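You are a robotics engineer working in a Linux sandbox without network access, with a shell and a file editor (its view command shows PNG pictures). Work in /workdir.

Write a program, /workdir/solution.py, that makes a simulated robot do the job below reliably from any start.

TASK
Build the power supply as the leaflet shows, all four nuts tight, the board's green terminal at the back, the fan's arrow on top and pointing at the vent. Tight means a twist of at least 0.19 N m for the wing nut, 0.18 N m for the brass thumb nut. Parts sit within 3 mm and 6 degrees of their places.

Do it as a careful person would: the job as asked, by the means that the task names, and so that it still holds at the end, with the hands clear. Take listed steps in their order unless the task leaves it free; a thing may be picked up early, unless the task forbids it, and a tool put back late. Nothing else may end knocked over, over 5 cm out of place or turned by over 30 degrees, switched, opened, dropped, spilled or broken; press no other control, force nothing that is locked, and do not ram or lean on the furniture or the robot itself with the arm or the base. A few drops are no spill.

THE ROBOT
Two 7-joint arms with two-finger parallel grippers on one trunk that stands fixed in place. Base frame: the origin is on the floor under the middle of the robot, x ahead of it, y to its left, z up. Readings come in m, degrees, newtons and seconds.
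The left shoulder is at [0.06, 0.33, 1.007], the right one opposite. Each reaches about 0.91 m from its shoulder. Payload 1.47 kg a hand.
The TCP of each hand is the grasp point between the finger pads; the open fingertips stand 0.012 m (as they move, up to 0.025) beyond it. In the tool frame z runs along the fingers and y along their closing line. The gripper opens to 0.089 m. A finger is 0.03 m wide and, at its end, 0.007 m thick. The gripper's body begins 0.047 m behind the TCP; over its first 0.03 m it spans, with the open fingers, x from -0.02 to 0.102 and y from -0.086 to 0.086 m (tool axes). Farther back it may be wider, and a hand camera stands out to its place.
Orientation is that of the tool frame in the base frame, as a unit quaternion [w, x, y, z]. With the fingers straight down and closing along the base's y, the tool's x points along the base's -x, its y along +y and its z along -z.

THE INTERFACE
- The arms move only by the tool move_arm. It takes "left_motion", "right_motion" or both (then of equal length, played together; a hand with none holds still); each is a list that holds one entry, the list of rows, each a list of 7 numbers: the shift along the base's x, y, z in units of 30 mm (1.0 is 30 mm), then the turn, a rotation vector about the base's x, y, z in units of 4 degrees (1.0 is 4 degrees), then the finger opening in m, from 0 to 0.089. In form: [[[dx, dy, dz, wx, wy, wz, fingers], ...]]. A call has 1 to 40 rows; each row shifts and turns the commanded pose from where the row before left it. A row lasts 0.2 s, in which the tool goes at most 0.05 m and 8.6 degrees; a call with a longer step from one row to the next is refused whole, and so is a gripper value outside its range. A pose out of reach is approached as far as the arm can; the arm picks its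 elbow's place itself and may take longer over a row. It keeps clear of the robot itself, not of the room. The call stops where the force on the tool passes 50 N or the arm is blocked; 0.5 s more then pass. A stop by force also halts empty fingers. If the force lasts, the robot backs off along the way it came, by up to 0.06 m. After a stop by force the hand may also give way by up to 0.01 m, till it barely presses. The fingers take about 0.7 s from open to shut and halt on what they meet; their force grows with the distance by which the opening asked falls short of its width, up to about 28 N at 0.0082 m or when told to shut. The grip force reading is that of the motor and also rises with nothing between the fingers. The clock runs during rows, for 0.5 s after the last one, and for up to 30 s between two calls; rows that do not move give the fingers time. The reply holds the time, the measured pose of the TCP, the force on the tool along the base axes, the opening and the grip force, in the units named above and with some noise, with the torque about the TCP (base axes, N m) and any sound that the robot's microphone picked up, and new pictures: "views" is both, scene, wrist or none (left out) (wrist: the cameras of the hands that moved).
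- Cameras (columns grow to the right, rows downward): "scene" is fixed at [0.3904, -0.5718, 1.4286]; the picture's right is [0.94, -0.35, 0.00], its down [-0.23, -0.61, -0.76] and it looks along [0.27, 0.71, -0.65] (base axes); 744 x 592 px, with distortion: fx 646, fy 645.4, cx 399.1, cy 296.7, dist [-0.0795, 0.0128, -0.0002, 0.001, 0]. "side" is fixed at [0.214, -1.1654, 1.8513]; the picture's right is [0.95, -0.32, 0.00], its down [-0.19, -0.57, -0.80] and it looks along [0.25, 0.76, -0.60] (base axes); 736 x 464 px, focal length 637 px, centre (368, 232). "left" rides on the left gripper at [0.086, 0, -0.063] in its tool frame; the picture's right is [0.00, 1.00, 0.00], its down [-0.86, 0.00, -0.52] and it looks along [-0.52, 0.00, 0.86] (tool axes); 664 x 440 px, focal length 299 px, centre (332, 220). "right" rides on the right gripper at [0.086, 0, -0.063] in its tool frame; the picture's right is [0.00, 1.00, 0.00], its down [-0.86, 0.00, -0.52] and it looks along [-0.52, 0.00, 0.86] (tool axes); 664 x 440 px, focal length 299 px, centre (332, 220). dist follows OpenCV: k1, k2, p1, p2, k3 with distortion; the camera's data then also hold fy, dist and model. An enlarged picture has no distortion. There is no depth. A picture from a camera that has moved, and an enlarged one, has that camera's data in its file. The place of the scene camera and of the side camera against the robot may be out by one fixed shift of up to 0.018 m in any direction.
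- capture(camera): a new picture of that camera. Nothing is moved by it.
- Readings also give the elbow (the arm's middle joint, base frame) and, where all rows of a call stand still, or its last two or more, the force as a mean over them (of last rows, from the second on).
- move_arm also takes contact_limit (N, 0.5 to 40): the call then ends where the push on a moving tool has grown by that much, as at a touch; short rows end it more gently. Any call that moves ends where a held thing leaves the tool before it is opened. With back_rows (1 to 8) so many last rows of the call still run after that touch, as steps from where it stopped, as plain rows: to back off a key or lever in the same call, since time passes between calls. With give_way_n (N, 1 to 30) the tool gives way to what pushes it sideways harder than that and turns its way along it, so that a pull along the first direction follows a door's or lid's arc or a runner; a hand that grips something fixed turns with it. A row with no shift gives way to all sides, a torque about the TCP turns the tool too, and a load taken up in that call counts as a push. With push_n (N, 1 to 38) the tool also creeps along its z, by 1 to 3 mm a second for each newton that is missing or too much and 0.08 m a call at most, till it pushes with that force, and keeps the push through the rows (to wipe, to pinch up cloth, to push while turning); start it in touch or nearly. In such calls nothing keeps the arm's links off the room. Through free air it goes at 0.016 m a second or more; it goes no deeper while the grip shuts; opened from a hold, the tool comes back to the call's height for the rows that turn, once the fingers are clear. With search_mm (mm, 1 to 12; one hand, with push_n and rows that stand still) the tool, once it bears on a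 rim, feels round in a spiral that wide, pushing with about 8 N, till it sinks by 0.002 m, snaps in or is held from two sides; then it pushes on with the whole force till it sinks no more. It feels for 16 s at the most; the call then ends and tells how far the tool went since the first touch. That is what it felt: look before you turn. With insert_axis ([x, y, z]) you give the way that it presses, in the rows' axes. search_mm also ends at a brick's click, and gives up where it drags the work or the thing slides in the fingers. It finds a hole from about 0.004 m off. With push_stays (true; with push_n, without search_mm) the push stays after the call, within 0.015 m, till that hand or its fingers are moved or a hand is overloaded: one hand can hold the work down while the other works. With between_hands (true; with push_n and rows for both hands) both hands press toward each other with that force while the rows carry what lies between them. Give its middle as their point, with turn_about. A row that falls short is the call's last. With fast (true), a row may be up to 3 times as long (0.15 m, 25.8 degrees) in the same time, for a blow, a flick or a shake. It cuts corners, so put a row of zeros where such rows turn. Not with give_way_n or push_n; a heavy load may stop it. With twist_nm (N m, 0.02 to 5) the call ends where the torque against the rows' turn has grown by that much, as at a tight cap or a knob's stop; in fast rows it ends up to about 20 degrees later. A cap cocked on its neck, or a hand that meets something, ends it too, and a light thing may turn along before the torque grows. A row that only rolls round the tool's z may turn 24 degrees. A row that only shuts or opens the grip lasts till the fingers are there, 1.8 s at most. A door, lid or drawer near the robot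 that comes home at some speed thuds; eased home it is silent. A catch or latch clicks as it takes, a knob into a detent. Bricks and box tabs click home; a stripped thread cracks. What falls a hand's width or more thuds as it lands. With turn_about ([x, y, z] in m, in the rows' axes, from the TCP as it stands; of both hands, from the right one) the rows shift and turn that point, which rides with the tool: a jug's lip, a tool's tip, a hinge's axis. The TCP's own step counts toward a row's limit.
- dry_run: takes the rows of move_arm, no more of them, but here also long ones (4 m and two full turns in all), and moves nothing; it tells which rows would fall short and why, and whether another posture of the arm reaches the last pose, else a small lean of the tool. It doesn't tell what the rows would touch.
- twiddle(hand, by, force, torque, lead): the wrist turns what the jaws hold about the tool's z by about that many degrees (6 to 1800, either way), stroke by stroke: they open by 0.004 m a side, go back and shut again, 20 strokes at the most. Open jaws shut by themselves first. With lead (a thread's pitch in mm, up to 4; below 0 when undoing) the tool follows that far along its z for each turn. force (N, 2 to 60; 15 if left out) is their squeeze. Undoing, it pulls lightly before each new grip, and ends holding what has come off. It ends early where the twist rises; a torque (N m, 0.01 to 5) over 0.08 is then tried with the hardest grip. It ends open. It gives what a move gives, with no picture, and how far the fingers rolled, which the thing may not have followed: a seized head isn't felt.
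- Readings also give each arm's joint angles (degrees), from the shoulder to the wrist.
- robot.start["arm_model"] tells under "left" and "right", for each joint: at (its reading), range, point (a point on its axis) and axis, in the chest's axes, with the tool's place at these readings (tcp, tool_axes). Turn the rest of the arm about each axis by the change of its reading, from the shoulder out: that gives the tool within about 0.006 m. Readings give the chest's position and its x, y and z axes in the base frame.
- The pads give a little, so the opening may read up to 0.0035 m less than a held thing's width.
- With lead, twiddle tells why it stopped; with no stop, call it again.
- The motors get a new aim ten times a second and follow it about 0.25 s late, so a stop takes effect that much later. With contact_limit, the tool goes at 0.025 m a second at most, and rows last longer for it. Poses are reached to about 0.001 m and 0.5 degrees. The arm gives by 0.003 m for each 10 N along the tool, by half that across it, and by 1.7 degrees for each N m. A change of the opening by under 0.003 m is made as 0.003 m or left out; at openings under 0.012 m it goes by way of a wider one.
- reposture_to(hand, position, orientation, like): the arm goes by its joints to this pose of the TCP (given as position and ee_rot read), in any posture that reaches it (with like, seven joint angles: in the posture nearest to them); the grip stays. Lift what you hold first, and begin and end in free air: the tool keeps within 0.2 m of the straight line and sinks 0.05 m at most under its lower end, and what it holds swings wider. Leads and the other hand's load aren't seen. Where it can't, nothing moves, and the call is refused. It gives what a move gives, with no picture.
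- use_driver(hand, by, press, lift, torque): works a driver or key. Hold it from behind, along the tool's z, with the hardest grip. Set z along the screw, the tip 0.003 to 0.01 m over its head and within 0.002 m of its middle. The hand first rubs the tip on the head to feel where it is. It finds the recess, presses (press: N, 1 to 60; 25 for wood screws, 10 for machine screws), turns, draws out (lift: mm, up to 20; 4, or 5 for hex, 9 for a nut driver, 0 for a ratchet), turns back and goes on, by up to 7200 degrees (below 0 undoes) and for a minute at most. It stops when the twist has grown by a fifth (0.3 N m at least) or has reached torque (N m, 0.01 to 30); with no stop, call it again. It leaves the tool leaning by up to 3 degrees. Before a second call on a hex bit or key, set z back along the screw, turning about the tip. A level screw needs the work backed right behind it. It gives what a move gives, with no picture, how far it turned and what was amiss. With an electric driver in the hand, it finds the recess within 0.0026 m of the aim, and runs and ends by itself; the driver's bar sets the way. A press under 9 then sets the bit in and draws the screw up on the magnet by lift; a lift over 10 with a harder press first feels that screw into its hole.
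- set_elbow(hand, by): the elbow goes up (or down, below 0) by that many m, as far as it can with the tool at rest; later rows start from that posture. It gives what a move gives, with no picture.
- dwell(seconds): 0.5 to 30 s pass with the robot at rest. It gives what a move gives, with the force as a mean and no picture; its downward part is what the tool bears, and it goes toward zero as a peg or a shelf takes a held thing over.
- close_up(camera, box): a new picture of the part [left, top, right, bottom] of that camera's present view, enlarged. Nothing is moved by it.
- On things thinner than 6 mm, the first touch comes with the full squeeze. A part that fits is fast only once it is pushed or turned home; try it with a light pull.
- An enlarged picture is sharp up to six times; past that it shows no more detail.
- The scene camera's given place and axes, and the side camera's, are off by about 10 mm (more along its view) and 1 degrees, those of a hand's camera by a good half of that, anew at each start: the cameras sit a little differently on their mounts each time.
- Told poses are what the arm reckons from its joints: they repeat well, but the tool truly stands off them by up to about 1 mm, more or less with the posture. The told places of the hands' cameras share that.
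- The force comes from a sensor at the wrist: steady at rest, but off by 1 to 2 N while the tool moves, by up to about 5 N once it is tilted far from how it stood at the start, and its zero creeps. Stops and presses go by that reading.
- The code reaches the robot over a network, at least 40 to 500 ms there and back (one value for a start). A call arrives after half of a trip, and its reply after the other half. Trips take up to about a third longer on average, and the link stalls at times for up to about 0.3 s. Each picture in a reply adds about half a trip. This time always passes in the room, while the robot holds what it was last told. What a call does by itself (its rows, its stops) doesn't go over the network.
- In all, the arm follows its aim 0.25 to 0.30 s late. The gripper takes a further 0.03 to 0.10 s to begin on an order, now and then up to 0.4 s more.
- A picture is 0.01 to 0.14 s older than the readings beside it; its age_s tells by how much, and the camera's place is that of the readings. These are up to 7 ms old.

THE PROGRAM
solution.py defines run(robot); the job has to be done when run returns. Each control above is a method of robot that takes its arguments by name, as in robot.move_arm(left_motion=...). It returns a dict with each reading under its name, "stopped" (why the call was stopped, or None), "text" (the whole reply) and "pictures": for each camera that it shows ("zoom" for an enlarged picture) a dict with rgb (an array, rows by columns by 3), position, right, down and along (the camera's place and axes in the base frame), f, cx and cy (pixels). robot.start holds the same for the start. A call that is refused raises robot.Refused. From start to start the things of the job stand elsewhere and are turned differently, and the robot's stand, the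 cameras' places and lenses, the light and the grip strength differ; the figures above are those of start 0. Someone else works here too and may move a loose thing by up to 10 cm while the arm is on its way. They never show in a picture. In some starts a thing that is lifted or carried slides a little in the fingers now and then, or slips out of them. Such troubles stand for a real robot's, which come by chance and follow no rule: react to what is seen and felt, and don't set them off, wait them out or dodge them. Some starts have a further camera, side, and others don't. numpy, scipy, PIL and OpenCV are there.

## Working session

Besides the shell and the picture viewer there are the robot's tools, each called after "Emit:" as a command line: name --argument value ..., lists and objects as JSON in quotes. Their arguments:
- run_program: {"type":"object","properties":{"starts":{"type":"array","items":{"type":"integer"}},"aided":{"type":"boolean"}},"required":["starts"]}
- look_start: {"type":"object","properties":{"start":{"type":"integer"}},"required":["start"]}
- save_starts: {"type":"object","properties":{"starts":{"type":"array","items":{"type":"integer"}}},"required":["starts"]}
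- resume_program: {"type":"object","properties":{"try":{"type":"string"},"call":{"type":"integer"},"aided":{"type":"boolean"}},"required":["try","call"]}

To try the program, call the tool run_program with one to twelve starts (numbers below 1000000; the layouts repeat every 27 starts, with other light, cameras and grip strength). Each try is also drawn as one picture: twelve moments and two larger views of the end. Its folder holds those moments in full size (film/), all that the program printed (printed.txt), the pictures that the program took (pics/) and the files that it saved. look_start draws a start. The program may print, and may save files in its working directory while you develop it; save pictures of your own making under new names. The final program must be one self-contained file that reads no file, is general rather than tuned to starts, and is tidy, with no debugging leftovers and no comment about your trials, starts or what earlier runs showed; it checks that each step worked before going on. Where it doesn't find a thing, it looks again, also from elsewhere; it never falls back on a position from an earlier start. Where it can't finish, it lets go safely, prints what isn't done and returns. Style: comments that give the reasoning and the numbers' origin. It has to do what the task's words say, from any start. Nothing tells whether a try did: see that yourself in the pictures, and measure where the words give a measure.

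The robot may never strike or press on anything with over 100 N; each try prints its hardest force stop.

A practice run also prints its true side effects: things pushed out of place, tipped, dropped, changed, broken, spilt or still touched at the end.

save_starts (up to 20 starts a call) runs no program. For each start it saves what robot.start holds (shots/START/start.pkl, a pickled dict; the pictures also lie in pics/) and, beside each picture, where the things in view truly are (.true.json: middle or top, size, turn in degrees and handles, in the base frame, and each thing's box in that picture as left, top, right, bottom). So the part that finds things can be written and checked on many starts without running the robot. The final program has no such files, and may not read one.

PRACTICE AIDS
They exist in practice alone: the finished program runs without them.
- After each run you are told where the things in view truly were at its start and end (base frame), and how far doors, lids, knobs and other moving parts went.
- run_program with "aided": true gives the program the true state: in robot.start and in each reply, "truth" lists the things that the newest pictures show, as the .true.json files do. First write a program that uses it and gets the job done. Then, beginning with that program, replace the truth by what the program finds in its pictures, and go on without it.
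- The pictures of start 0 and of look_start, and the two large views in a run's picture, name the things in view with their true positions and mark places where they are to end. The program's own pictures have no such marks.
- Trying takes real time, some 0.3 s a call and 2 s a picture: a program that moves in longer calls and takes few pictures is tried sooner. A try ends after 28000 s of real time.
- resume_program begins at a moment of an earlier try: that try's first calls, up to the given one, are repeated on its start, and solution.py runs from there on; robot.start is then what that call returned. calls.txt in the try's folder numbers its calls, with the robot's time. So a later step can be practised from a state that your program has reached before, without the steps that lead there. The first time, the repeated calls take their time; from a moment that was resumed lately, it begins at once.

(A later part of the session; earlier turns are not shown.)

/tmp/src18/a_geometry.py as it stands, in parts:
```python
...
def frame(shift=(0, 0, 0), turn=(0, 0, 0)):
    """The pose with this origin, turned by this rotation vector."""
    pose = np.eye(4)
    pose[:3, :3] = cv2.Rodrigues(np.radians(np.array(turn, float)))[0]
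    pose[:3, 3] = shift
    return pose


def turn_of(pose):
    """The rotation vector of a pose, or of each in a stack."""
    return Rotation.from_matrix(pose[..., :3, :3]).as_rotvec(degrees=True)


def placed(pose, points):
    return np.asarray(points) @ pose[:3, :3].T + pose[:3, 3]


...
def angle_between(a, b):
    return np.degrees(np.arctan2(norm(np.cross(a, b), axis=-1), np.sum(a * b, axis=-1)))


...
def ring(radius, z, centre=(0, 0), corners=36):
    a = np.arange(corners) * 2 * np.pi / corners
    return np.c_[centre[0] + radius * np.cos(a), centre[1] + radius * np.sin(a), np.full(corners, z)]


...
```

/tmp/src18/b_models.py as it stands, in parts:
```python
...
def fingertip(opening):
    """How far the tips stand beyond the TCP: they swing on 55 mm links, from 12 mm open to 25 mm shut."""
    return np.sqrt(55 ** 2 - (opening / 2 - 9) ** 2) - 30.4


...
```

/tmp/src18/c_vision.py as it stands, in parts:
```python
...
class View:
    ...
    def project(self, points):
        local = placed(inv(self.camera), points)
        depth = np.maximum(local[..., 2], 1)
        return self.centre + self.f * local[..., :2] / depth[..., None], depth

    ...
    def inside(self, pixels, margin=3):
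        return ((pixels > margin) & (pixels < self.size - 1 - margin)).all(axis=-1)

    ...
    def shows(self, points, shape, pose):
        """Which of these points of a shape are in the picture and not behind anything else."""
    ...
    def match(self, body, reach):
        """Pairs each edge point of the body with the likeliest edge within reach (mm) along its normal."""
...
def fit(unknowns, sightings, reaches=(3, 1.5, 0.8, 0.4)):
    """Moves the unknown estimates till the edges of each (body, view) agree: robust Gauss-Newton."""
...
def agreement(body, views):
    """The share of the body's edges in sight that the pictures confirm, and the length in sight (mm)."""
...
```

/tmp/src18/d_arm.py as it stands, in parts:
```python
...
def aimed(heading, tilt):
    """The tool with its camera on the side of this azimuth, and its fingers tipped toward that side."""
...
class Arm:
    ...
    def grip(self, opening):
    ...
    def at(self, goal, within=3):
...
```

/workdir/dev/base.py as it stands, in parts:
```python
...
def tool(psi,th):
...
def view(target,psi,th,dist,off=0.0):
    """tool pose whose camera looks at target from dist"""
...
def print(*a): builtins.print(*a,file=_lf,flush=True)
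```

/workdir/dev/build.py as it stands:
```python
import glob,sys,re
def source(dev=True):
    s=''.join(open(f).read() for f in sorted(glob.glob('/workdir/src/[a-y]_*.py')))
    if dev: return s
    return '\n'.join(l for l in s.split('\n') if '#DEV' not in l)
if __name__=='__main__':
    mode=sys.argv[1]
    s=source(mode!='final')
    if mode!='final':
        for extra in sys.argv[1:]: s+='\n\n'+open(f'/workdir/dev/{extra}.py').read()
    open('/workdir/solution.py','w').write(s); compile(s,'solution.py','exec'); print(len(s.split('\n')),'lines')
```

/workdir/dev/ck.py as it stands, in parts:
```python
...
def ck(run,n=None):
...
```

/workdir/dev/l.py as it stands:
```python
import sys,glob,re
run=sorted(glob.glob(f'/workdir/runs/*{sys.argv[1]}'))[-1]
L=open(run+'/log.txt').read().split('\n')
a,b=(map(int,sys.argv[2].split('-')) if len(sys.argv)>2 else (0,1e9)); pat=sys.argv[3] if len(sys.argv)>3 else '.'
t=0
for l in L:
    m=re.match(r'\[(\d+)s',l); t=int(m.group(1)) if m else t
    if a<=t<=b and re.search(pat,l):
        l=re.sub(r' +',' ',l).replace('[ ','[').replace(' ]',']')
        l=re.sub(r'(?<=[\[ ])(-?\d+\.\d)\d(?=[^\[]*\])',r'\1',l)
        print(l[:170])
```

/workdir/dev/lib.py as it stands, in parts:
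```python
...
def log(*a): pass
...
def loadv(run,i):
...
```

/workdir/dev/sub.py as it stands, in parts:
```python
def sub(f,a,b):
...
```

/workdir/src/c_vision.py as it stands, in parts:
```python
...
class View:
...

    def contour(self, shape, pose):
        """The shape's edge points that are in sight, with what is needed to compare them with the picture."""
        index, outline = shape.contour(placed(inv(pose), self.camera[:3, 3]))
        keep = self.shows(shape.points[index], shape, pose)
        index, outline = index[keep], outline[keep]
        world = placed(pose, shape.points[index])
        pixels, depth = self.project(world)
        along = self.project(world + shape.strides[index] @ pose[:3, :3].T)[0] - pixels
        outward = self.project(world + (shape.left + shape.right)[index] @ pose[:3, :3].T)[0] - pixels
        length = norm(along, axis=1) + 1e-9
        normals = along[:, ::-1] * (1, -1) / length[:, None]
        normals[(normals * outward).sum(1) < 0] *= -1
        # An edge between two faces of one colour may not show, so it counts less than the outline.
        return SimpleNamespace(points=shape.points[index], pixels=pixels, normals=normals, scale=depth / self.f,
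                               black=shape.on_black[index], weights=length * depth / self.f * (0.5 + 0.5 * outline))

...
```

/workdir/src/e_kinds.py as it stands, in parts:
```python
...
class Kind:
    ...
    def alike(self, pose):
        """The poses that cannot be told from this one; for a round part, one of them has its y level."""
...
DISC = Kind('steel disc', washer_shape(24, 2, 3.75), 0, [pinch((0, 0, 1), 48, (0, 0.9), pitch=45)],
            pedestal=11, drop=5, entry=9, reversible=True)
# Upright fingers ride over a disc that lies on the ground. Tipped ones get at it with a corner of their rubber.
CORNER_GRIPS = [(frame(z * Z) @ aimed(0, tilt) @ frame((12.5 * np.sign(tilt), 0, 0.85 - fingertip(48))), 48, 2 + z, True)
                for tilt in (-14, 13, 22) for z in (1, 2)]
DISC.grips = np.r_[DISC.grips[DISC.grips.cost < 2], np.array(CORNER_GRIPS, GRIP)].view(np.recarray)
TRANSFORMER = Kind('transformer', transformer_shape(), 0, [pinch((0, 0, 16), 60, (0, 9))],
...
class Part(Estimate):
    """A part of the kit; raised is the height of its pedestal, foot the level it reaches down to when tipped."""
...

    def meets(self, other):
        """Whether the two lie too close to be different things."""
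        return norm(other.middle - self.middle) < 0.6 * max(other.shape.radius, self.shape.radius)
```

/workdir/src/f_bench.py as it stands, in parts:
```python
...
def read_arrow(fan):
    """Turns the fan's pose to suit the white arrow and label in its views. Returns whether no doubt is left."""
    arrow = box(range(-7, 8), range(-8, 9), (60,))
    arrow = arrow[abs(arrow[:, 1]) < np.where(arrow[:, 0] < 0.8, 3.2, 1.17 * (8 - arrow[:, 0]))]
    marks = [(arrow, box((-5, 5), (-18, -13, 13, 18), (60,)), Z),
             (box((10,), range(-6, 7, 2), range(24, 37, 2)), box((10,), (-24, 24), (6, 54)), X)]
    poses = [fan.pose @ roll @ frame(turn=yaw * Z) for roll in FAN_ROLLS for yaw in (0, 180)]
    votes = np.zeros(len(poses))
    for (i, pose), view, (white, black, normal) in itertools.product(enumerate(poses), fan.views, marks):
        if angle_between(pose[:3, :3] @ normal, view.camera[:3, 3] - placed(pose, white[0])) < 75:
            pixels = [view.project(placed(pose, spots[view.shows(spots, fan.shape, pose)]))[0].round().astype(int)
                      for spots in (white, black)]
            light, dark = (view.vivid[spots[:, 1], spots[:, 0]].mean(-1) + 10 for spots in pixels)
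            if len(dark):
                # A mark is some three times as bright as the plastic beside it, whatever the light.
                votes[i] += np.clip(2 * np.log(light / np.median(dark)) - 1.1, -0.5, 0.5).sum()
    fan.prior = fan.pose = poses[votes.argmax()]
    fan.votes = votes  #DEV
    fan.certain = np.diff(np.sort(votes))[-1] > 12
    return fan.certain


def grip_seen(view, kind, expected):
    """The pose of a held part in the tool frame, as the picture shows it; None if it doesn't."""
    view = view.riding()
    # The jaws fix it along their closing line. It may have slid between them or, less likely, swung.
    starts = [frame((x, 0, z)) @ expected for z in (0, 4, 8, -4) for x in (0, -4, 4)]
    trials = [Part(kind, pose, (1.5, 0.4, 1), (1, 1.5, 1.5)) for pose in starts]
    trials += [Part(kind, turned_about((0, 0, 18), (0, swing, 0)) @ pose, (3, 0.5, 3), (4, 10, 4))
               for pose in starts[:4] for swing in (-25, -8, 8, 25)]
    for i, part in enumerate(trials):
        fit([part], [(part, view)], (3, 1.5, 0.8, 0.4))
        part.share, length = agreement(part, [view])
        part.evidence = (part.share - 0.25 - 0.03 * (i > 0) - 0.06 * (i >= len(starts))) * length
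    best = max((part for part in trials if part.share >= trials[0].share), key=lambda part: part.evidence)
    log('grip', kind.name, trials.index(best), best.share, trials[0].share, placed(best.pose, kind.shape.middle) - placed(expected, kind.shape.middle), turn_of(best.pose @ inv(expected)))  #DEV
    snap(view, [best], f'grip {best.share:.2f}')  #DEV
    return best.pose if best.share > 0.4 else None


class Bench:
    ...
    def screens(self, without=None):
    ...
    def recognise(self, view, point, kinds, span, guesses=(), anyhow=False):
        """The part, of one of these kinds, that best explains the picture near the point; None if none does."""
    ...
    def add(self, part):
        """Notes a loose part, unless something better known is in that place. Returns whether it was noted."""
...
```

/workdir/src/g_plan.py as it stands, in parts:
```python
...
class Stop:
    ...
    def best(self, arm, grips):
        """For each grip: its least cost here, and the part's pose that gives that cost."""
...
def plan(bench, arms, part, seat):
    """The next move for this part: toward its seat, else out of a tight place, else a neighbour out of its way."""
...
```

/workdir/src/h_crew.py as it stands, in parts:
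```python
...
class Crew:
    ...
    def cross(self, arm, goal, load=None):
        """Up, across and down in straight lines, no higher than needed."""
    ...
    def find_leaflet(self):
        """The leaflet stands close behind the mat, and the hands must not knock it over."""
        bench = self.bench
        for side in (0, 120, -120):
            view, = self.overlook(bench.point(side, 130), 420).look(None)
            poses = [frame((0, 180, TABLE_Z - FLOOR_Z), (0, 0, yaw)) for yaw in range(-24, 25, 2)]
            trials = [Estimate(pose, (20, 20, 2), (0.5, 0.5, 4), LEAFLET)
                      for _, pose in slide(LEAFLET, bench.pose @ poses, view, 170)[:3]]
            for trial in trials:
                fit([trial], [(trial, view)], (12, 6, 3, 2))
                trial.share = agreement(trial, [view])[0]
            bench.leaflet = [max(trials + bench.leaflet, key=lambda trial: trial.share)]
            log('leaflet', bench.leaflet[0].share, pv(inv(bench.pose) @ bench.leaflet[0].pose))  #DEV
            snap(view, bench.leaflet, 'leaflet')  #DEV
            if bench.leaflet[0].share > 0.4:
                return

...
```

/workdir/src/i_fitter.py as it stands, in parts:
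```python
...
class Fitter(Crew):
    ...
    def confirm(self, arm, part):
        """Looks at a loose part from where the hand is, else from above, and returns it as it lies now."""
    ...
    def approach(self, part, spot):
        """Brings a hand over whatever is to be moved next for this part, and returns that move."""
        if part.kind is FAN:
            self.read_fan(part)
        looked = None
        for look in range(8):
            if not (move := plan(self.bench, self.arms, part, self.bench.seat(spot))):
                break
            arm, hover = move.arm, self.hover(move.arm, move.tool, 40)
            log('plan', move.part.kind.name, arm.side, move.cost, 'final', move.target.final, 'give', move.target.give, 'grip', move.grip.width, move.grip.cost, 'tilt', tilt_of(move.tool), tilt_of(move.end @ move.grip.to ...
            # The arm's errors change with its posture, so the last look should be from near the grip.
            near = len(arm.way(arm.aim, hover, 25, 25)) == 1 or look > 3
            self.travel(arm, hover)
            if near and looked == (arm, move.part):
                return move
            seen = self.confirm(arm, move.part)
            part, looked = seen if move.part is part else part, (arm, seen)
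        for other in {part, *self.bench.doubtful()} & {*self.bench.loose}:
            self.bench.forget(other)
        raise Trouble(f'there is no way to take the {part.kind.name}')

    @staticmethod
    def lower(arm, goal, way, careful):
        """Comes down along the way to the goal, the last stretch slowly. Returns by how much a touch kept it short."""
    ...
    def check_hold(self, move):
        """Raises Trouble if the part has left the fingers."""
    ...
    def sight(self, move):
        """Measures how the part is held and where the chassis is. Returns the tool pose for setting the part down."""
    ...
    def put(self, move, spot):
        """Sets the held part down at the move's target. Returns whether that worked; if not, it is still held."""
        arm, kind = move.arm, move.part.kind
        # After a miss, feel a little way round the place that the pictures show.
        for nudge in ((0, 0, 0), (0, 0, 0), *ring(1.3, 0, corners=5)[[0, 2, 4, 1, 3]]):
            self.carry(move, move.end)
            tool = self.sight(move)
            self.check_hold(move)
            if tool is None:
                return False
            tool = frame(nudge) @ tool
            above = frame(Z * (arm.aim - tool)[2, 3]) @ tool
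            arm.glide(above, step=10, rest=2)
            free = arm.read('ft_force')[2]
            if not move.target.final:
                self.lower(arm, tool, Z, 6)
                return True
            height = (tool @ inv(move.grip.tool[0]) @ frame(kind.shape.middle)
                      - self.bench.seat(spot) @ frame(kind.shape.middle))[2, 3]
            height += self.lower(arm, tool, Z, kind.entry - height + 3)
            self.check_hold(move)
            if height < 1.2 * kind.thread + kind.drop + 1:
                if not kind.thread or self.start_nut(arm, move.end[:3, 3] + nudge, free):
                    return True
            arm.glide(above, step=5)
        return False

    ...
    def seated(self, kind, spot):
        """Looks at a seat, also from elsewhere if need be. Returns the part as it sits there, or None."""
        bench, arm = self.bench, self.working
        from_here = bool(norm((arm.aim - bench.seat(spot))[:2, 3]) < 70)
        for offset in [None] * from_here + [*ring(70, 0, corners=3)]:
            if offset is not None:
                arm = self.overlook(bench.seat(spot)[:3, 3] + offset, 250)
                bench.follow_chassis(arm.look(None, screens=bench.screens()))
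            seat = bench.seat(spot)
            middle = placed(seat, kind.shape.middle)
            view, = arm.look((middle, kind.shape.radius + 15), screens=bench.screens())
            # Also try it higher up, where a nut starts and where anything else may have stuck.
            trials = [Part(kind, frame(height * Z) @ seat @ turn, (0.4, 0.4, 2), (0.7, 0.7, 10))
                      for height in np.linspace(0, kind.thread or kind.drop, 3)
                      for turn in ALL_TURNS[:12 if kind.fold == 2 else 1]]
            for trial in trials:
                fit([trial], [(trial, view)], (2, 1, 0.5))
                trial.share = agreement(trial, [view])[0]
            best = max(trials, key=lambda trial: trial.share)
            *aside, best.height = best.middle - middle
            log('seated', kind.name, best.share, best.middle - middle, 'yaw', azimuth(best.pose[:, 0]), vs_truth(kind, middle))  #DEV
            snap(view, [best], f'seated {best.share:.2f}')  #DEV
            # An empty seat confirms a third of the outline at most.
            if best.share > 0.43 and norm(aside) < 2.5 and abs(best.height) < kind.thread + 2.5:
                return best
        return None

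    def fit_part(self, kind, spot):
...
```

```bash
cd /workdir && for s in 245 246 247 248 250 256 259 268; do echo "== $s"; grep -n TROUBLE runs/021_start$s/log.txt | grep -v 'steel disc' | cut -c1-90; done; for s in 247 248 250 259; do echo "== $s"; python dev/l.py 021_start$s 0-3000 | grep -B5 -A0 'TROUBLE the wing nut slipped' | cut -c1-150; done
```

```text
== 245
67:[236s c132 p59] TROUBLE the fingers missed the spacer
77:[250s c147 p64] TROUBLE the spacer is not where it was
== 246
350:[1977s c970 p168] TROUBLE there is no way to take the wing nut
394:[2300s c1133 p187] TROUBLE there is no way to take the fan
== 247
307:[1383s c864 p121] TROUBLE the wing nut slipped out of the fingers
337:[1589s c973 p135] TROUBLE the wing nut is not where it was
== 248
274:[1650s c780 p109] TROUBLE the wing nut slipped out of the fingers
== 250
58:[215s c108 p49] TROUBLE the spacer is not where it was
79:[298s c152 p60] TROUBLE the spacer slipped out of the fingers
370:[1798s c979 p152] TROUBLE the wing nut slipped out of the fingers
== 256
== 259
81:[355s c179 p53] TROUBLE the spacer is not where it was
233:[1211s c669 p96] TROUBLE the wing nut slipped out of the fingers
== 268
393:[1693s c993 p198] TROUBLE there is no way to take the wing nut
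480:[2419s c1304 p249] TROUBLE there is no way to take the wing nut
== 247
[1356s c852 p120] plan wing nut right 22.49 final False give 7 grip [35.6] [3.4] tilt -14 70 spare 164.23
[1367s c856 p120] examine True wing nut 0.88 76.36 [217.5 -161.4 -3.0] tilt 118.37 0 TRUE[0.5 -0.1 0.3] t118 y14.0
[1367s c856 p121] plan wing nut right 21.01 final False give 7 grip [35.6] [3.4] tilt -13 70 spare 165.08
[1376s c860 p121] lower [-0.1 0.0 0.2] [0.9 -0.5 1.3] None
[1378s c861 p121] take wing nut width 35.60 36.00 force [-0.6 -1. 3.4]
[1383s c864 p121] TROUBLE the wing nut slipped out of the fingers
== 248
[1623s c768 p108] plan wing nut left 22.32 final False give 7 grip [35.6] [3.4] tilt -13 70 spare 144.50
[1634s c772 p108] examine True wing nut 0.91 81.89 [111.3 -170.7 -3.6] tilt 118.40 0 TRUE[0.6 0.9 0.6] t118 y-63.0
[1634s c772 p109] plan wing nut left 20.91 final False give 7 grip [35.6] [3.4] tilt -13 70 spare 145.39
[1644s c776 p109] lower [0.0 -0.1 0.2] [-0.5 0. 1.6] None
[1646s c777 p109] take wing nut width 35.60 36.10 force [-0.8 0.4 3.1]
[1650s c780 p109] TROUBLE the wing nut slipped out of the fingers
== 250
[1762s c964 p150] plan wing nut right 17.35 final False give 3 grip [34.8] [3.9] tilt 60 -6 spare 51.56
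[1776s c970 p150] examine True wing nut 0.83 75.61 [-134.5 -168.3 -1.5] tilt 89.92 0 TRUE[0. 0. -0.4] t90 y-71.0
[1776s c970 p151] plan wing nut right 15.77 final False give 3 grip [34.8] [3.9] tilt 60 -6 spare 43.49
[1786s c974 p151] lower [-0.3 -0.1 1.6] [-1.2 1.9 1.5] None
[1788s c975 p151] take wing nut width 34.87 4.80 force [-1.1 3.7 0.5]
[1798s c979 p152] TROUBLE the wing nut slipped out of the fingers
== 259
[1178s c656 p95] plan wing nut left 17.32 final False give 3 grip [34.8] [3.9] tilt 60 -6 spare 308.85
[1187s c660 p95] examine True wing nut 0.87 82.25 [-70.9 -177.5 -1.9] tilt 90.06 0 TRUE[0. -0.4 0.] t90 y-178.0
[1187s c660 p96] plan wing nut left 15.88 final False give 3 grip [34.8] [3.9] tilt 60 -6 spare 311.91
[1201s c665 p96] lower [-0.0 0.0 0.8] [-1.2 0.1 3.2] None
[1203s c666 p96] take wing nut width 34.87 34.70 force [-1.6 1. 6.3]
[1211s c669 p96] TROUBLE the wing nut slipped out of the fingers
```

```bash
cd /workdir && for s in 246 268; do echo "== $s"; python dev/l.py 021_start$s 0-3000 | grep -B17 -A3 'TROUBLE there is no way' | cut -c1-135; done
```

```text
== 246
[1846s c922 p159] examine True wing nut 0.88 79.90 [106.5 -167.2 -2.6] tilt 118.44 0 TRUE[-0.6 -0.7 0.4] t118 y16.0
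[1846s c922 p160] plan wing nut right 23.91 final False give 3 grip [35.6] [2.3] tilt 28 0 spare 162.04
[1866s c928 p160] examine True wing nut 0.91 79.79 [106.8 -167.6 -2.4] tilt 118.45 0 TRUE[-0.2 -0.4 0.2] t118 y16.0
[1866s c928 p161] plan wing nut left 21.98 final False give 7 grip [35.6] [3.4] tilt -13 70 spare 85.87
[1880s c934 p161] examine True wing nut 0.88 77.39 [107.0 -167.3 -2.6] tilt 118.52 0 TRUE[-0.5 -0.2 0.4] t118 y16.0
[1880s c934 p162] plan wing nut right 23.23 final False give 3 grip [35.6] [2.3] tilt 29 0 spare 160.50
[1899s c940 p162] examine True wing nut 0.91 79.18 [106.7 -167.6 -2.3] tilt 118.39 0 TRUE[-0.2 -0.5 0.2] t118 y16.0
[1899s c940 p163] plan wing nut left 21.95 final False give 7 grip [35.6] [3.4] tilt -13 70 spare 85.88
[1912s c946 p163] examine True wing nut 0.89 78.25 [106.2 -167.1 -2.5] tilt 118.62 0 TRUE[-0.7 -1. 0.3] t118 y16.0
[1912s c946 p164] plan wing nut right 23.23 final False give 3 grip [35.6] [2.3] tilt 29 0 spare 158.51
[1929s c952 p164] examine True wing nut 0.93 81.92 [107.0 -167.5 -2.5] tilt 118.51 0 TRUE[-0.3 -0.2 0.3] t118 y16.0
[1929s c952 p165] plan wing nut left 22.01 final False give 7 grip [35.6] [3.4] tilt -14 70 spare 85.46
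[1943s c958 p165] examine True wing nut 0.89 79.18 [106.6 -167.5 -2.5] tilt 118.43 0 TRUE[-0.4 -0.6 0.3] t118 y16.0
[1943s c958 p166] plan wing nut right 23.21 final False give 3 grip [35.6] [2.3] tilt 28 0 spare 160.82
[1962s c964 p166] examine True wing nut 0.92 80.51 [106.7 -167.5 -2.4] tilt 118.49 0 TRUE[-0.3 -0.5 0.2] t118 y16.0
[1962s c964 p167] plan wing nut left 21.98 final False give 7 grip [35.6] [3.4] tilt -13 70 spare 85.65
[1977s c970 p167] examine True wing nut 0.87 76.04 [106.5 -167.4 -2.6] tilt 118.29 0 TRUE[-0.4 -0.7 0.4] t118 y16.0
[1977s c970 p168] TROUBLE there is no way to take the wing nut
[1985s c975 p169] examine False fan 0.27 -13.78 [191.5 14.2 1.8] tilt 89.99 0 
[1985s c976 p170] examine True wing nut 0.92 83.93 [106.8 -167.3 -2.4] tilt 118.05 0 TRUE[-0.5 -0.4 0.2] t118 y16.0
[1985s c977 p171] examine False wing nut 0.25 -12.06 [53.2 -65.6 33.6] tilt 117.64 0 
--
[2111s c1035 p181] take wing nut width 14.00 14.00 force [-0.6 0. 0.5]
[2116s c1038 p181] grip wing nut 0 0.82 0.82 [0.0 -0.0 0.0] [0.2 0.1 0.0]
[2116s c1038 p182] held TRUE[-0.5 -0.3 -0.1] t0 y179.0
[2116s c1039 p182] chassis 0.88 [-0.4 0.3 0.5 -0.0 0.0 0.0]
[2124s c1043 p182] lower [-0.3 -0.0 0.3] [-0.6 -0.2 0.4] None
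[2130s c1047 p182] start nut True (0.80 -3.50 -6.90)
[2137s c1053 p182] seated wing nut 0.78 [-0.2 -0.3 4.1] yaw 62.25 TRUE[-0.1 -0.3 5.3] t0 y152.0
[2137s c1053 p183] CHECKPOINT 1053 wing nut
[2137s c1053 p183] strokes left 180 3.03 tilt 0 angle 120
[2144s c1057 p183] chassis 0.73 [0.0 -0. -0.6 0.0 0.0 0.0]
[2144s c1058 p183] seated wing nut 0.75 [-0.0 -0.2 4.8] yaw 62.19 TRUE[0. -0.2 5.9] t0 y152.0
[2144s c1058 p184] strokes left 180 3.03 tilt 0 angle 120
[2157s c1065 p184] lower [0.2 0.2 -0.2] [-0.4 -0.5 0.7] None
[2271s c1117 p184] tighten wing nut grip 25.5 3.20 height -0.06 max 0.30 n 17 0 -1 9 8 8 13 13 12 17 18 20 18 23 23 24 27 30
[2277s c1122 p184] chassis 0.85 [0.1 -0.0 0.4 -0.1 -0.0 -0.0]
[2277s c1123 p184] seated wing nut 0.87 [-0.1 -0.1 -0.7] yaw 70.93 TRUE[-1. -0.1 -0.5] t0 y161.0
[2300s c1133 p187] arrow [0. -73.5 0. -73.5 -61.5 -86. -61.5 -110.5] [849.2 -220.2 750.5 -44.1 83.3 41.5]
[2300s c1133 p187] TROUBLE there is no way to take the fan
[2308s c1138 p188] examine True fan 0.92 165.84 [305.5 157.4 -10.7] tilt 89.97 0 TRUE[0.3 0.7 0.] t90 y-101.0
[2308s c1139 p189] examine False fan 0.49 16.93 [219.4 28.0 25.1] tilt 86.54 0 
[2308s c1140 p190] examine False fan 0.57 19.65 [301.9 140.7 25.7] tilt 119.01 0 
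== 268
[1570s c947 p190] CHECKPOINT 947 steel disc
[1570s c947 p190] plan wing nut left 21.85 final False give 7 grip [35.6] [3.4] tilt -13 70 spare 97.41
[1578s c951 p190] examine True wing nut 0.84 71.37 [-42.8 -189.7 -2.1] tilt 118.48 0 TRUE[-0.7 0.3 0.9] t118 y55.0
[1578s c951 p191] plan wing nut right 24.67 final False give 7 grip [35.6] [3.5] tilt 43 -40 spare 88.58
[1594s c957 p191] examine True wing nut 0.91 80.28 [-42.7 -191.7 -1.7] tilt 118.66 0 TRUE[1.3 0.2 0.5] t118 y55.0
[1594s c957 p192] plan wing nut left 21.95 final False give 7 grip [35.6] [3.4] tilt -14 70 spare 96.41
[1610s c963 p192] examine True wing nut 0.85 71.35 [-42.4 -190.2 -2.2] tilt 118.43 0 TRUE[-0.2 0.6 1.] t118 y55.0
[1610s c963 p193] plan wing nut right 24.79 final False give 3 grip [35.6] [3.5] tilt 28 0 spare 124.39
[1632s c969 p193] examine True wing nut 0.87 73.72 [-42.6 -192.0 -1.8] tilt 118.56 0 TRUE[1.6 0.2 0.5] t118 y55.0
[1632s c969 p194] plan wing nut left 21.88 final False give 7 grip [35.6] [3.4] tilt -14 70 spare 97.17
[1648s c975 p194] examine True wing nut 0.84 71.28 [-42.4 -189.9 -2.1] tilt 118.29 0 TRUE[-0.4 0.7 0.8] t118 y55.0
[1648s c975 p195] plan wing nut right 24.65 final False give 7 grip [35.6] [3.5] tilt 43 -40 spare 88.51
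[1663s c981 p195] examine True wing nut 0.92 81.17 [-42.1 -192.1 -1.8] tilt 118.65 0 TRUE[1.8 0.7 0.5] t118 y55.0
[1663s c981 p196] plan wing nut left 21.95 final False give 7 grip [35.6] [3.4] tilt -14 70 spare 96.55
[1679s c987 p196] examine True wing nut 0.85 71.85 [-42.6 -190.2 -2.0] tilt 118.39 0 TRUE[-0.2 0.5 0.8] t118 y55.0
[1679s c987 p197] plan wing nut right 24.65 final False give 7 grip [35.6] [3.5] tilt 43 -40 spare 89.28
[1693s c993 p197] examine True wing nut 0.90 78.43 [-42.6 -192.1 -1.9] tilt 118.71 0 TRUE[1.7 0.2 0.7] t118 y55.0
[1693s c993 p198] TROUBLE there is no way to take the wing nut
[1704s c998 p199] examine False fan 0.07 -56.18 [-186.1 -29.5 2.3] tilt 89.99 0 
[1704s c999 p200] examine False fan 0.27 -16.76 [-250.0 -173.3 2.8] tilt 88.92 0 
[1704s c1000 p201] examine False wing nut 0.22 -14.63 [49.4 -59.1 21.3] tilt 118.28 0 
--
[2281s c1258 p240] examine False wing nut 0.25 -16.10 [14.8 -30.2 14.3] tilt 71.43 0 
[2281s c1258 p241] plan wing nut left 12.77 final False give 3 grip [34.8] [3.8] tilt 0 65 spare 154.68
[2318s c1262 p241] examine True wing nut 0.90 82.23 [-46.5 -192.1 -1.5] tilt 90.21 0 TRUE[-0.5 -0.4 0.8] t90 y50.0
[2318s c1262 p242] plan wing nut right 17.66 final False give 3 grip [34.8] [5.0] tilt 45 -21 spare 93.04
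[2332s c1268 p242] examine True wing nut 0.86 69.76 [-46.4 -193.9 -1.0] tilt 90.32 0 TRUE[1.3 -0.6 0.2] t90 y50.0
[2332s c1268 p243] plan wing nut left 13.06 final False give 3 grip [34.8] [3.8] tilt 0 65 spare 154.95
[2346s c1274 p243] examine True wing nut 0.91 84.16 [-46.7 -192.2 -1.5] tilt 90.28 0 TRUE[-0.4 -0.5 0.7] t90 y50.0
[2346s c1274 p244] plan wing nut right 17.67 final False give 3 grip [34.8] [5.0] tilt 45 -21 spare 92.59
[2361s c1280 p244] examine True wing nut 0.85 69.00 [-46.0 -193.6 -1.0] tilt 90.38 0 TRUE[1.1 -0.1 0.2] t90 y50.0
[2361s c1280 p245] plan wing nut left 13.06 final False give 3 grip [34.8] [3.8] tilt 0 65 spare 154.24
[2376s c1286 p245] examine True wing nut 0.90 83.35 [-46.6 -192.2 -1.3] tilt 90.43 0 TRUE[-0.4 -0.5 0.6] t90 y50.0
[2376s c1286 p246] plan wing nut right 17.69 final False give 3 grip [34.8] [5.0] tilt 45 -21 spare 90.62
[2389s c1292 p246] examine True wing nut 0.85 69.61 [-46.5 -193.7 -0.8] tilt 90.37 0 TRUE[1.2 -0.6 0.] t90 y50.0
[2389s c1292 p247] plan wing nut left 13.03 final False give 3 grip [34.8] [3.8] tilt 0 65 spare 154.72
[2404s c1298 p247] examine True wing nut 0.90 83.76 [-46.5 -192.0 -1.4] tilt 90.44 0 TRUE[-0.6 -0.3 0.6] t90 y50.0
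[2404s c1298 p248] plan wing nut right 17.69 final False give 3 grip [34.8] [5.0] tilt 45 -21 spare 90.54
[2419s c1304 p248] examine True wing nut 0.84 68.23 [-46.6 -193.8 -0.9] tilt 90.47 0 TRUE[1.2 -0.7 0.2] t90 y50.0
[2419s c1304 p249] TROUBLE there is no way to take the wing nut
[2430s c1309 p250] examine False fan 0.00 -41.52 [-253.3 -57.4 2.1] tilt 90.00 0 
[2430s c1310 p251] examine True wing nut 0.92 85.92 [-46.3 -194.2 -0.9] tilt 89.93 0 TRUE[1.7 -0.5 0.2] t90 y50.0
[2430s c1311 p252] examine False wing nut 0.22 -15.19 [-182.1 -206.0 3.2] tilt 43.01 0 
```

```bash
cd /workdir && cat > /tmp/s3.py <<'E'
import sys; sys.path.insert(0,'/workdir/dev')
from lib import *
import re
res={'disc':[], 'tr':[], 'ph':[]}
for f in sorted(glob.glob('/workdir/runs/0[12][189]_*/log.txt')):
    run=f.split('/')[-2]
    if int(run[:3])<18: continue
    for l in open(f):
        m=re.match(r'\[\d+s c\d+ p(\d+)\] (examine True|seated) (steel disc|transformer) ([\d.]+).*TRUE\[(.*?)\]',l)
        if not m: continue
        err=norm(np.array(m.group(5).split(),float))
        try: v,e=loadv(run,int(m.group(1)))
        except Exception as x: continue
        pose=e['bodies'][0][1]
        px=v.project(placed(pose,ring(17,32 if m.group(3)=='transformer' else 1)))[0]
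        px=px[v.inside(px)].astype(int)
        if not len(px): continue
        c=np.median(v.rgb[px[:,1],px[:,0]],axis=0)+8
        key='tr' if m.group(3)=='transformer' else 'disc' if err<10 else 'ph'
        if key=='ph' and m.group(2)=='seated': continue
        res[key].append(c[0]/c[1:].mean())
for k,v in res.items(): print(k,len(v),np.percentile(v,[0,2,10,50,90,98,100]))
E
python /tmp/s3.py; cat src/d_arm.py | sed -n 1,400p | grep -n "def \|class "
```

```text
disc 296 [0.88 0.91 0.95 1.02 1.08 1.14 1.19]
tr 206 [1.4  1.48 1.57 1.69 1.79 1.86 1.89]
ph 27 [1.05 1.05 1.32 1.42 1.53 1.54 1.55]
10:class Trouble(Exception):
15:def attempt():
24:def aimed(heading, tilt):
29:class Arm:
32:    def __init__(self, robot, side):
50:    def read(self, name):
54:    def pose(self):
58:    def width(self):
62:    def twist(self):
68:    def chain(self, joints):
79:    def solve(self, poses):
102:    def spare_reach(self, poses):
109:    def bearing(self, points):
112:    def lean_and_spin(self, poses):
119:    def way(self, start, goal, step=45, turn=7.5):
132:    def call(self, control, **arguments):
143:    def play(self, poses, openings=None, **limits):
156:    def glide(self, goal, opening=None, step=45, rest=0, **limits):
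159:    def shift(self, by, **details):
162:    def settle(self, goal):
171:    def grip(self, opening):
174:    def swing(self, goal):
187:    def at(self, goal, within=3):
190:    def look(self, *targets, screens=()):
213:    def vantage(self, target, distance, spin=0, tilts=(39, 30, 50, 20, 60)):
```

```bash
cd /workdir && rm -rf /tmp/src21 && cp -r src /tmp/src21 && cat dev/sub.py dev/ck.py && cat > /tmp/e1.py <<'E'
import sys; sys.path.insert(0,'/workdir/dev')
from sub import *
sub('c','''    def contour(self, shape, pose):
''','''    def colours(self, points, shape, pose):
        """The vivid colours of those of a shape's points that are in sight, raised so that black has no hue."""
        pixels = self.project(placed(pose, points[self.shows(points, shape, pose)]))[0].round().astype(int)
        return self.vivid[pixels[:, 1], pixels[:, 0]] + 10

    def contour(self, shape, pose):
''')
sub('f','''            pixels = [view.project(placed(pose, spots[view.shows(spots, fan.shape, pose)]))[0].round().astype(int)
                      for spots in (white, black)]
            light, dark = (view.vivid[spots[:, 1], spots[:, 0]].mean(-1) + 10 for spots in pixels)
''','''            light, dark = (view.colours(spots, fan.shape, pose).mean(-1) for spots in (white, black))
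''')
sub('e','''    def meets(self, other):
''','''    def rate(self, view):
        """Notes the share of its edges that the picture confirms. Returns the length of those in sight."""
        self.share, length = agreement(self, [view])
        if self.kind is DISC:
            # The bare top of a transformer has much the same outline, but is twice as red.
            colours = view.colours(ring(17, 1), self.shape, self.pose)
            self.share *= np.sum(colours[:, 0] > 1.5 * colours[:, 1:].mean(1)) <= 0.4 * len(colours)
        return length

    def meets(self, other):
''')
sub('e','''CORNER_GRIPS = [(frame(z * Z) @ aimed(0, tilt) @ frame((12.5 * np.sign(tilt), 0, 0.85 - fingertip(48))), 48, 2 + z, True)
                for tilt in (-14, 13, 22) for z in (1, 2)]
''','''CORNER_GRIPS = [(frame(z * Z) @ aimed(0, tilt) @ frame((aside, 0, 0.85 - fingertip(48))), 48, 2 + z, True)
                for tilt, aside in ((-14, -12.5), (13, 12.5), (22, 12.5)) for z in (1, 2)]
''')
sub('f','''        part.share, length = agreement(part, [view])
        part.evidence = (part.share - 0.25''','''        length = part.rate(view)
        part.evidence = (part.share - 0.25''')
sub('f','''                part.share, length = agreement(part, [view])
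''','''                length = part.rate(view)
''')
sub('i','''            for trial in trials:
                fit([trial], [(trial, view)], (2, 1, 0.5))
                trial.share = agreement(trial, [view])[0]
''','''            if kind is DISC:
                # It can hang askew from the tip of its bolt, one edge down on the transformer.
                trials += [Part(kind, seat @ frame(7 * Z, tip), 2, 6) for tip in ring(20, 0, corners=8)]
            for trial in trials:
                fit([trial], [(trial, view)], (2, 1, 0.5))
                trial.rate(view)
''')
E
python /tmp/e1.py; cat > /tmp/t1.py <<'E'
import sys; sys.path.insert(0,'/workdir/dev')
from ck import *
import re
def test(run,ckn,ps,spot):
    f=ck(run,ckn); b=f.bench
    for p in ps:
        v,e=loadv(run,p); v.screens+=b.screens()
        old=e['bodies'][0][1]
        seat=b.seat(spot); kind=DISC
        trials = [Part(kind, frame(height * Z) @ seat, (0.4, 0.4, 2), (0.7, 0.7, 10)) for height in np.linspace(0, 5, 3)]
        trials += [Part(kind, seat @ frame(7 * Z, tip), 2, 6) for tip in ring(20, 0, corners=8)]
        for t in trials: fit([t],[(t,v)],(2,1,.5)); t.rate(v)
        print(run,p,[f'{t.share:.2f}/{(t.middle-seat[:3,3])[2]-1:.0f}/{angle_between(Z,t.pose[:3,2]):.0f}' for t in trials])
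        t0=time.time(); r=b.recognise(v,placed(seat,Z),[DISC],8) ; r2=b.recognise(v,placed(seat,Z),[DISC],8,anyhow=True)
        for r in (r,r2): print('    ',r and (round(r.share,2),(r.middle-seat[:3,3]).round(1),round(angle_between(Z,r.pose[:3,2]))),round(time.time()-t0,1))
        if r and p in (106,107):
            b.loose.append(r); m=plan(b,f.arms,r,seat); b.loose.remove(r); print('    plan',m and (m.cost,m.target.final,m.grip.cost,m.tool[2,:3].round(2)))
print(sorted(int(x[:-4]) for x in os.listdir('/workdir/runs/021_start268/ck')))
test('021_start268',547,[106,107,108,109,123,124,136],(-100,0,35))
E
python /tmp/t1.py
```

```text
def sub(f,a,b):
    f='/workdir/src/'+[x for x in __import__('os').listdir('/workdir/src') if x.startswith(f+'_')][0] if len(f)==1 else f
    s=open(f).read(); assert s.count(a)>=1,(f,a); open(f,'w').write(s.replace(a,b))
def between(f,a,b,new):
    f='/workdir/src/'+[x for x in __import__('os').listdir('/workdir/src') if x.startswith(f+'_')][0]
    s=open(f).read(); i=s.index(a); j=s.index(b,i+1) if b else len(s); open(f,'w').write(s[:i]+new+s[j:])
import sys; sys.path.insert(0,'/workdir/dev')
from lib import *
import lib
exec(open('/workdir/dev/debug.py').read().split('def _named')[1].split('START=')[0].join(['def _named','']),vars(lib))
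lib._D=SimpleNamespace()
_restore=lib.restore; lib.checkpoint=lib.log
def ck(run,n=None):
    run=sorted(glob.glob(f'/workdir/runs/*{run}'))[-1]
    p=f'{run}/ck/{n}.pkl' if n else sorted(glob.glob(f'{run}/ck/*.pkl'),key=os.path.getmtime)[-1]
    return _restore(p,None)
def show(B,extra=()):
    m=B.relief(B.bodies()).maps[0]; im=cv2.applyColorMap(np.uint8(np.clip((m-735)*3,0,255)),cv2.COLORMAP_TURBO)
    R=B.relief([])
    for p in extra:
        for c in R.cells(np.atleast_2d(p)): cv2.circle(im,tuple(map(int,c)),1,(255,255,255),-1)
    cv2.imwrite('/tmp/m.png',im[::-1][250:750,200:1200])
def listing(B):
    for p in B.loose: print(p.kind.name,placed(inv(B.chassis.pose),p.middle).round(1),'tilt',round(angle_between(Z,p.pose[:3,2]),1),'yaw',round(azimuth((inv(B.chassis.pose)@p.pose)[:,0])),p.raised,round(getattr(p,'share',0),2))
[111, 134, 155, 182, 207, 232, 261, 370, 472, 498, 522, 547, 685, 947, 1052, 1378, 1466]
021_start268 106 ['0.66/0/1', '0.59/3/0', '0.71/6/0', '0.44/8/15', '0.64/6/15', '0.68/4/16', '0.75/7/7', '0.66/7/8', '0.68/6/8', '0.62/6/16', '0.47/7/14']
     (np.float64(0.74), array([ 2.8, -0.9, 10.1]), 1) 0.6
     (np.float64(0.92), array([ 2.8, -0.8,  8.6]), 18) 0.6
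    plan (np.float64(2.6422272505589883), True, array([0.71]), array([ 0.21,  0.  , -0.98]))
021_start268 107 ['0.50/-1/0', '0.32/3/0', '0.52/6/0', '0.52/9/21', '0.32/6/24', '0.44/6/20', '0.50/9/27', '0.60/8/21', '0.32/8/29', '0.48/9/23', '0.41/7/26']
     (np.float64(0.8), array([ 3.4, -0.9, 10. ]), 1) 0.6
     (np.float64(0.8), array([ 3.4, -0.9, 10. ]), 1) 0.6
    plan (np.float64(1.2312187057972035), True, array([0.71]), array([ 0.51,  0.  , -0.86]))
021_start268 108 ['0.30/3/0', '0.37/4/0', '0.35/5/1', '0.32/7/2', '0.34/7/4', '0.27/8/17', '0.44/9/24', '0.57/6/17', '0.44/7/14', '0.48/9/10', '0.42/8/6']
     None 0.5
     (np.float64(0.96), array([ 2.6, -0.1,  8.9]), 20) 0.5
021_start268 109 ['0.23/4/0', '0.23/5/0', '0.23/6/1', '0.17/7/22', '0.17/7/17', '0.40/9/10', '0.35/8/13', '0.44/8/22', '0.33/7/20', '0.31/7/14', '0.29/7/4']
     None 0.6
     (np.float64(0.91), array([ 3. , -0.8,  9.5]), 161) 0.6
021_start268 123 ['0.61/1/1', '0.76/3/0', '0.64/5/1', '0.45/8/17', '0.68/6/13', '0.71/6/20', '0.85/5/23', '0.88/7/16', '0.81/5/22', '0.65/7/20', '0.54/8/15']
     (np.float64(0.71), array([ 3.2, -1.6, 10. ]), 1) 0.6
     (np.float64(1.0), array([ 1.9, -1.1,  8.6]), 20) 0.6
021_start268 124 ['0.59/0/0', '0.21/3/0', '0.42/9/0', '0.71/7/23', '0.38/8/23', '0.32/9/29', '0.43/7/27', '0.46/6/32', '0.26/6/26', '0.44/9/21', '0.86/7/20']
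     (np.float64(0.76), array([ 2.4, -1.5, 10. ]), 0) 0.6
     (np.float64(0.78), array([ 2.4, -1.5, 10. ]), 0) 0.6
021_start268 136 ['0.55/0/0', '0.31/2/0', '0.23/5/0', '0.67/9/27', '0.35/9/24', '0.32/9/27', '0.44/8/27', '0.50/7/33', '0.40/7/24', '0.44/10/21', '0.88/7/20']
     None 0.6
     (np.float64(0.76), array([ 2.2, -1.5, 10. ]), 0) 0.6
```

```bash
cd /workdir && sed -i 's|seat @ frame(7 \* Z, tip), 2, 6) for tip in ring(20, 0, corners=8)|seat @ frame(np.cross(tip, Z) / 8 + 7.5 * Z, tip), 2, 6) for tip in ring(20, 0, corners=12)|; s|for r in (r,r2): print|for r in (): print|; s|if r and p in|if 0 and p in|' /tmp/t1.py && python /tmp/t1.py
```

```text
[111, 134, 155, 182, 207, 232, 261, 370, 472, 498, 522, 547, 685, 947, 1052, 1378, 1466]
021_start268 106 ['0.66/0/1', '0.59/3/0', '0.71/6/0', '0.42/6/15', '0.48/6/15', '0.59/6/17', '0.73/6/18', '0.73/6/20', '0.92/7/20', '0.94/7/20', '0.87/6/26', '0.76/6/20', '0.60/6/18', '0.48/7/17', '0.45/6/14']
021_start268 107 ['0.50/-1/0', '0.32/3/0', '0.52/6/0', '0.45/9/22', '0.27/9/23', '0.43/9/11', '0.43/9/16', '0.43/10/22', '0.92/8/20', '0.93/8/20', '0.61/8/25', '0.44/10/24', '0.55/8/20', '0.62/8/20', '0.55/8/21']
021_start268 108 ['0.30/3/0', '0.37/4/0', '0.35/5/1', '0.36/7/11', '0.32/7/10', '0.29/8/10', '0.28/7/15', '0.42/8/18', '0.74/9/19', '0.94/8/20', '0.64/9/20', '0.44/8/15', '0.39/8/14', '0.52/9/13', '0.45/9/15']
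021_start268 109 ['0.23/4/0', '0.23/5/0', '0.23/6/1', '0.28/9/9', '0.25/9/9', '0.24/8/9', '0.36/7/13', '0.38/8/15', '0.94/8/20', '0.93/8/20', '0.82/7/19', '0.33/8/17', '0.26/7/12', '0.21/6/12', '0.22/8/12']
021_start268 123 ['0.61/1/1', '0.76/3/0', '0.64/5/1', '0.49/8/16', '0.53/7/18', '0.55/7/18', '0.73/7/20', '0.81/7/21', '1.00/8/20', '0.93/7/16', '0.84/7/27', '0.64/7/21', '0.58/6/18', '0.48/7/18', '0.53/6/13']
021_start268 124 ['0.59/0/0', '0.21/3/0', '0.42/9/0', '0.60/8/20', '0.55/8/21', '0.52/10/24', '0.44/7/13', '0.90/7/19', '0.91/7/20', '0.72/9/25', '0.62/8/24', '0.50/9/22', '0.49/7/23', '0.55/9/22', '0.60/8/20']
021_start268 136 ['0.55/0/0', '0.31/2/0', '0.23/5/0', '0.61/8/20', '0.55/9/21', '0.51/10/23', '0.46/7/14', '0.89/7/19', '0.90/7/20', '0.72/8/24', '0.62/9/25', '0.49/9/22', '0.48/8/24', '0.54/8/23', '0.61/8/20']
```

```bash
cd /workdir && cat > /tmp/e2.py <<'E'
import sys; sys.path.insert(0,'/workdir/dev')
from sub import *
sub('i','''                trials += [Part(kind, seat @ frame(7 * Z, tip), 2, 6) for tip in ring(20, 0, corners=8)]
''','''                trials += [Part(kind, seat @ frame(shift, 8 * np.cross(Z, shift)), 2, 6)
                           for shift in ring(2.5, 7.5, corners=12)]
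''')
sub('i','''            # An empty seat confirms a third of the outline at most.
            if best.share > 0.43 and norm(aside) < 2.5 and abs(best.height) < kind.thread + 2.5:
                return best
        return None
''','''            # An empty seat confirms a third of the outline at most, a disc that hangs over it far more.
            confirmed = best.share > (0.7 if kind is DISC else 0.43)
            if confirmed and norm(aside) < 2.5 and abs(best.height) < kind.thread + 2.5:
                return best
        if best.share > 0.8:
            # It is stuck, and will have to be taken again.
            bench.add(best)
        return None
''')
sub('i','''            height += self.lower(arm, tool, Z, kind.entry - height + 3)
            self.check_hold(move)
            if height < 1.2 * kind.thread + kind.drop + 1:
''','''            short = self.lower(arm, tool, Z, kind.entry - height + 3)
            height += short
            self.check_hold(move)
            # A picture can have the part 5 mm too low, so a touch even well under the stud's tip may be a miss.
            on_tip = short > 1.7 and height > kind.entry - 7 and not kind.thread
            if height < 1.2 * kind.thread + kind.drop + 1 and not on_tip:
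''')
sub('i','''            seen = self.confirm(arm, move.part)
            part, looked''','''            seen = self.confirm(arm, move.part)
            if look > 2 and seen.lies_like(move.part) and arm.at(hover):
                # Where there is barely room, each new look may upset the plan. Keep this one, and only shift it.
                move.part, move.tool = seen, frame((seen.middle - move.part.middle) * (1, 1, 0)) @ move.tool
                return move
            part, looked''')
sub('e','''    def meets(self, other):
''','''    def lies_like(self, other):
        """Whether the two poses differ by no more than two sightings of one part do."""
        turns = turn_of(inv(self.pose) @ other.kind.alike(other.pose))
        return norm(other.middle - self.middle) < 3 and norm(turns, axis=1).min() < 10

    def meets(self, other):
''')
E
python /tmp/e2.py; sed -n 120,221p src/d_arm.py; grep -n "def ring" -A6 src/a_geometry.py; grep -n "def frame" -A8 src/a_geometry.py
```

```text
        """Poses along the straight line, turning the way round that keeps the last joint off its stop."""
        ends = np.array([start, goal])
        leans, spins = self.lean_and_spin(ends)
        places = ends[:, :3, 3]
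        headings = spins + self.bearing(places)
        angle = np.hypot(norm(leans[1] - leans[0]), headings[1] - headings[0])
        count = int(np.ceil(max(norm(places[1] - places[0]) / step, angle / turn, 1)))
        shares = [np.array([1 - i / count, i / count]) for i in range(1, count + 1)]
        return [frame(s @ places, s @ leans) @ aimed(s @ headings, 0) for s in shares]

    # Controls

    def call(self, control, **arguments):
        try:
            self.reading = getattr(self.robot, control)(**arguments)
        except self.robot.Refused as refusal:
            self.aim = self.pose
            raise Trouble(f'a move was refused: {refusal}') from None
        trace(self, control, arguments)  #DEV
        if self.reading['stopped']:
            self.aim = self.pose
        return self.reading['stopped']

    def play(self, poses, openings=None, **limits):
        """Goes through the poses, a row each. Returns why it was stopped, or None."""
        openings = np.broadcast_to(self.opening if openings is None else openings, len(poses))
        for first in range(0, len(poses), 40):
            rows = []
            for pose, self.opening in zip(poses[first:first + 40], openings[first:]):
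                shift, turn = pose[:3, 3] - self.aim[:3, 3], turn_of(pose @ inv(self.aim))
                rows.append([float(v) for v in (*shift / 30, *turn / 4, self.opening / 1000)])
                self.aim = pose.copy()
            if stopped := self.call('move_arm', **{f'{self.side}_motion': [rows]}, **limits):
                return stopped
        return None

    def glide(self, goal, opening=None, step=45, rest=0, **limits):
        return self.play(self.way(self.aim, goal, step) + [goal] * rest, opening, **limits)

    def shift(self, by, **details):
        return self.glide(frame(by) @ self.aim, **details)

    def settle(self, goal):
        """Takes out what is left of the arm's error, which its readings show."""
        for _ in range(3):
            miss = goal[:3, 3] - self.pose[:3, 3]
            if not 0.5 < norm(miss) < 5:
                break
            self.aim = frame(-0.7 * miss) @ goal
            self.glide(goal, rest=1)

    def grip(self, opening):
        self.play([self.aim] * 2, opening)

    def swing(self, goal):
        """Goes by the joints, which also brings the elbow back up. Returns whether it got there."""
        like = self.solve(goal[None])[0][0]
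        orientation = np.roll(Rotation.from_matrix(goal[:3, :3]).as_quat(), 1)
        try:
            stopped = self.call('reposture_to', hand=self.side, position=(goal[:3, 3] / 1000).tolist(),
                                orientation=orientation.tolist(), like=like.tolist())
        except Trouble:
            return False
        if not stopped:
            self.aim = goal.copy()
        return not stopped

    def at(self, goal, within=3):
        return norm(self.pose[:3, 3] - goal[:3, 3]) < within and norm(turn_of(inv(goal) @ self.pose)) < 2

    def look(self, *targets, screens=()):
        """One picture for each target: None for the whole view, or (point, radius) for an enlarged one."""
        # The tool truly stands up to a millimetre off its reading, alike for all pictures from one place.
        slack = Estimate(np.eye(4), 0.5, 0.1)
        views = []
        for target in targets:
            if target is None:
                picture = self.robot.capture(camera=self.side)['pictures'][self.side]
            else:
                x, y, depth = placed(inv(self.pose @ self.mount.pose), target[0])
                size = np.array([332, 220])
                half = size * np.clip(299 * target[1] / depth / 220, 1 / 6, 1)
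                centre = np.clip(size + 299 * np.array([x, y]) / depth, half, 2 * size - half)
                window = np.r_[centre - half, centre + half].round().astype(int).tolist()
                picture = self.robot.close_up(camera=self.side, box=window)['pictures']['zoom']
            # The picture tells the hand's turn more finely than the rounded quaternion does.
            turn = Rotation.from_matrix(np.c_[picture['right'], picture['down'], picture['along']]).as_matrix()
            tool = self.pose
            tool[:3, :3] = turn @ CAMERA_MOUNT[:3, :3].T
            views.append(View(picture, tool, slack, self.mount, [(fingers(round(self.width)), tool), *screens]))
            views[-1].hand, views[-1].width = self.side, self.width  #DEV
        return views

    def vantage(self, target, distance, spin=0, tilts=(39, 30, 50, 20, 60)):
        """A pose within reach that shows the target just over the fingers; a tilt of 39 looks straight down."""
        sight = CAMERA_MOUNT @ frame(turn=(8, 0, 0))
        for back, tilt, turn in itertools.product((1, 1.3), tilts, (spin, spin / 2)):
            pose = aimed(self.bearing(target) + turn, tilt)
            pose = frame(target - placed(pose @ sight, (0, 0, distance * back))) @ pose
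            if self.spare_reach(pose) > 10 and self.solve(pose[None])[1][0]:
                return pose
        return None
64:def ring(radius, z, centre=(0, 0), corners=36):
65-    a = np.arange(corners) * 2 * np.pi / corners
66-    return np.c_[centre[0] + radius * np.cos(a), centre[1] + radius * np.sin(a), np.full(corners, z)]
67-
68-
69-def lathe(profile, centre=(0, 0), corners=36):
70-    """Corners of a solid of revolution with this (radius, height) profile."""
30:def frame(shift=(0, 0, 0), turn=(0, 0, 0)):
31-    """The pose with this origin, turned by this rotation vector."""
32-    pose = np.eye(4)
33-    pose[:3, :3] = cv2.Rodrigues(np.radians(np.array(turn, float)))[0]
34-    pose[:3, 3] = shift
35-    return pose
36-
37-
38-def turn_of(pose):
```

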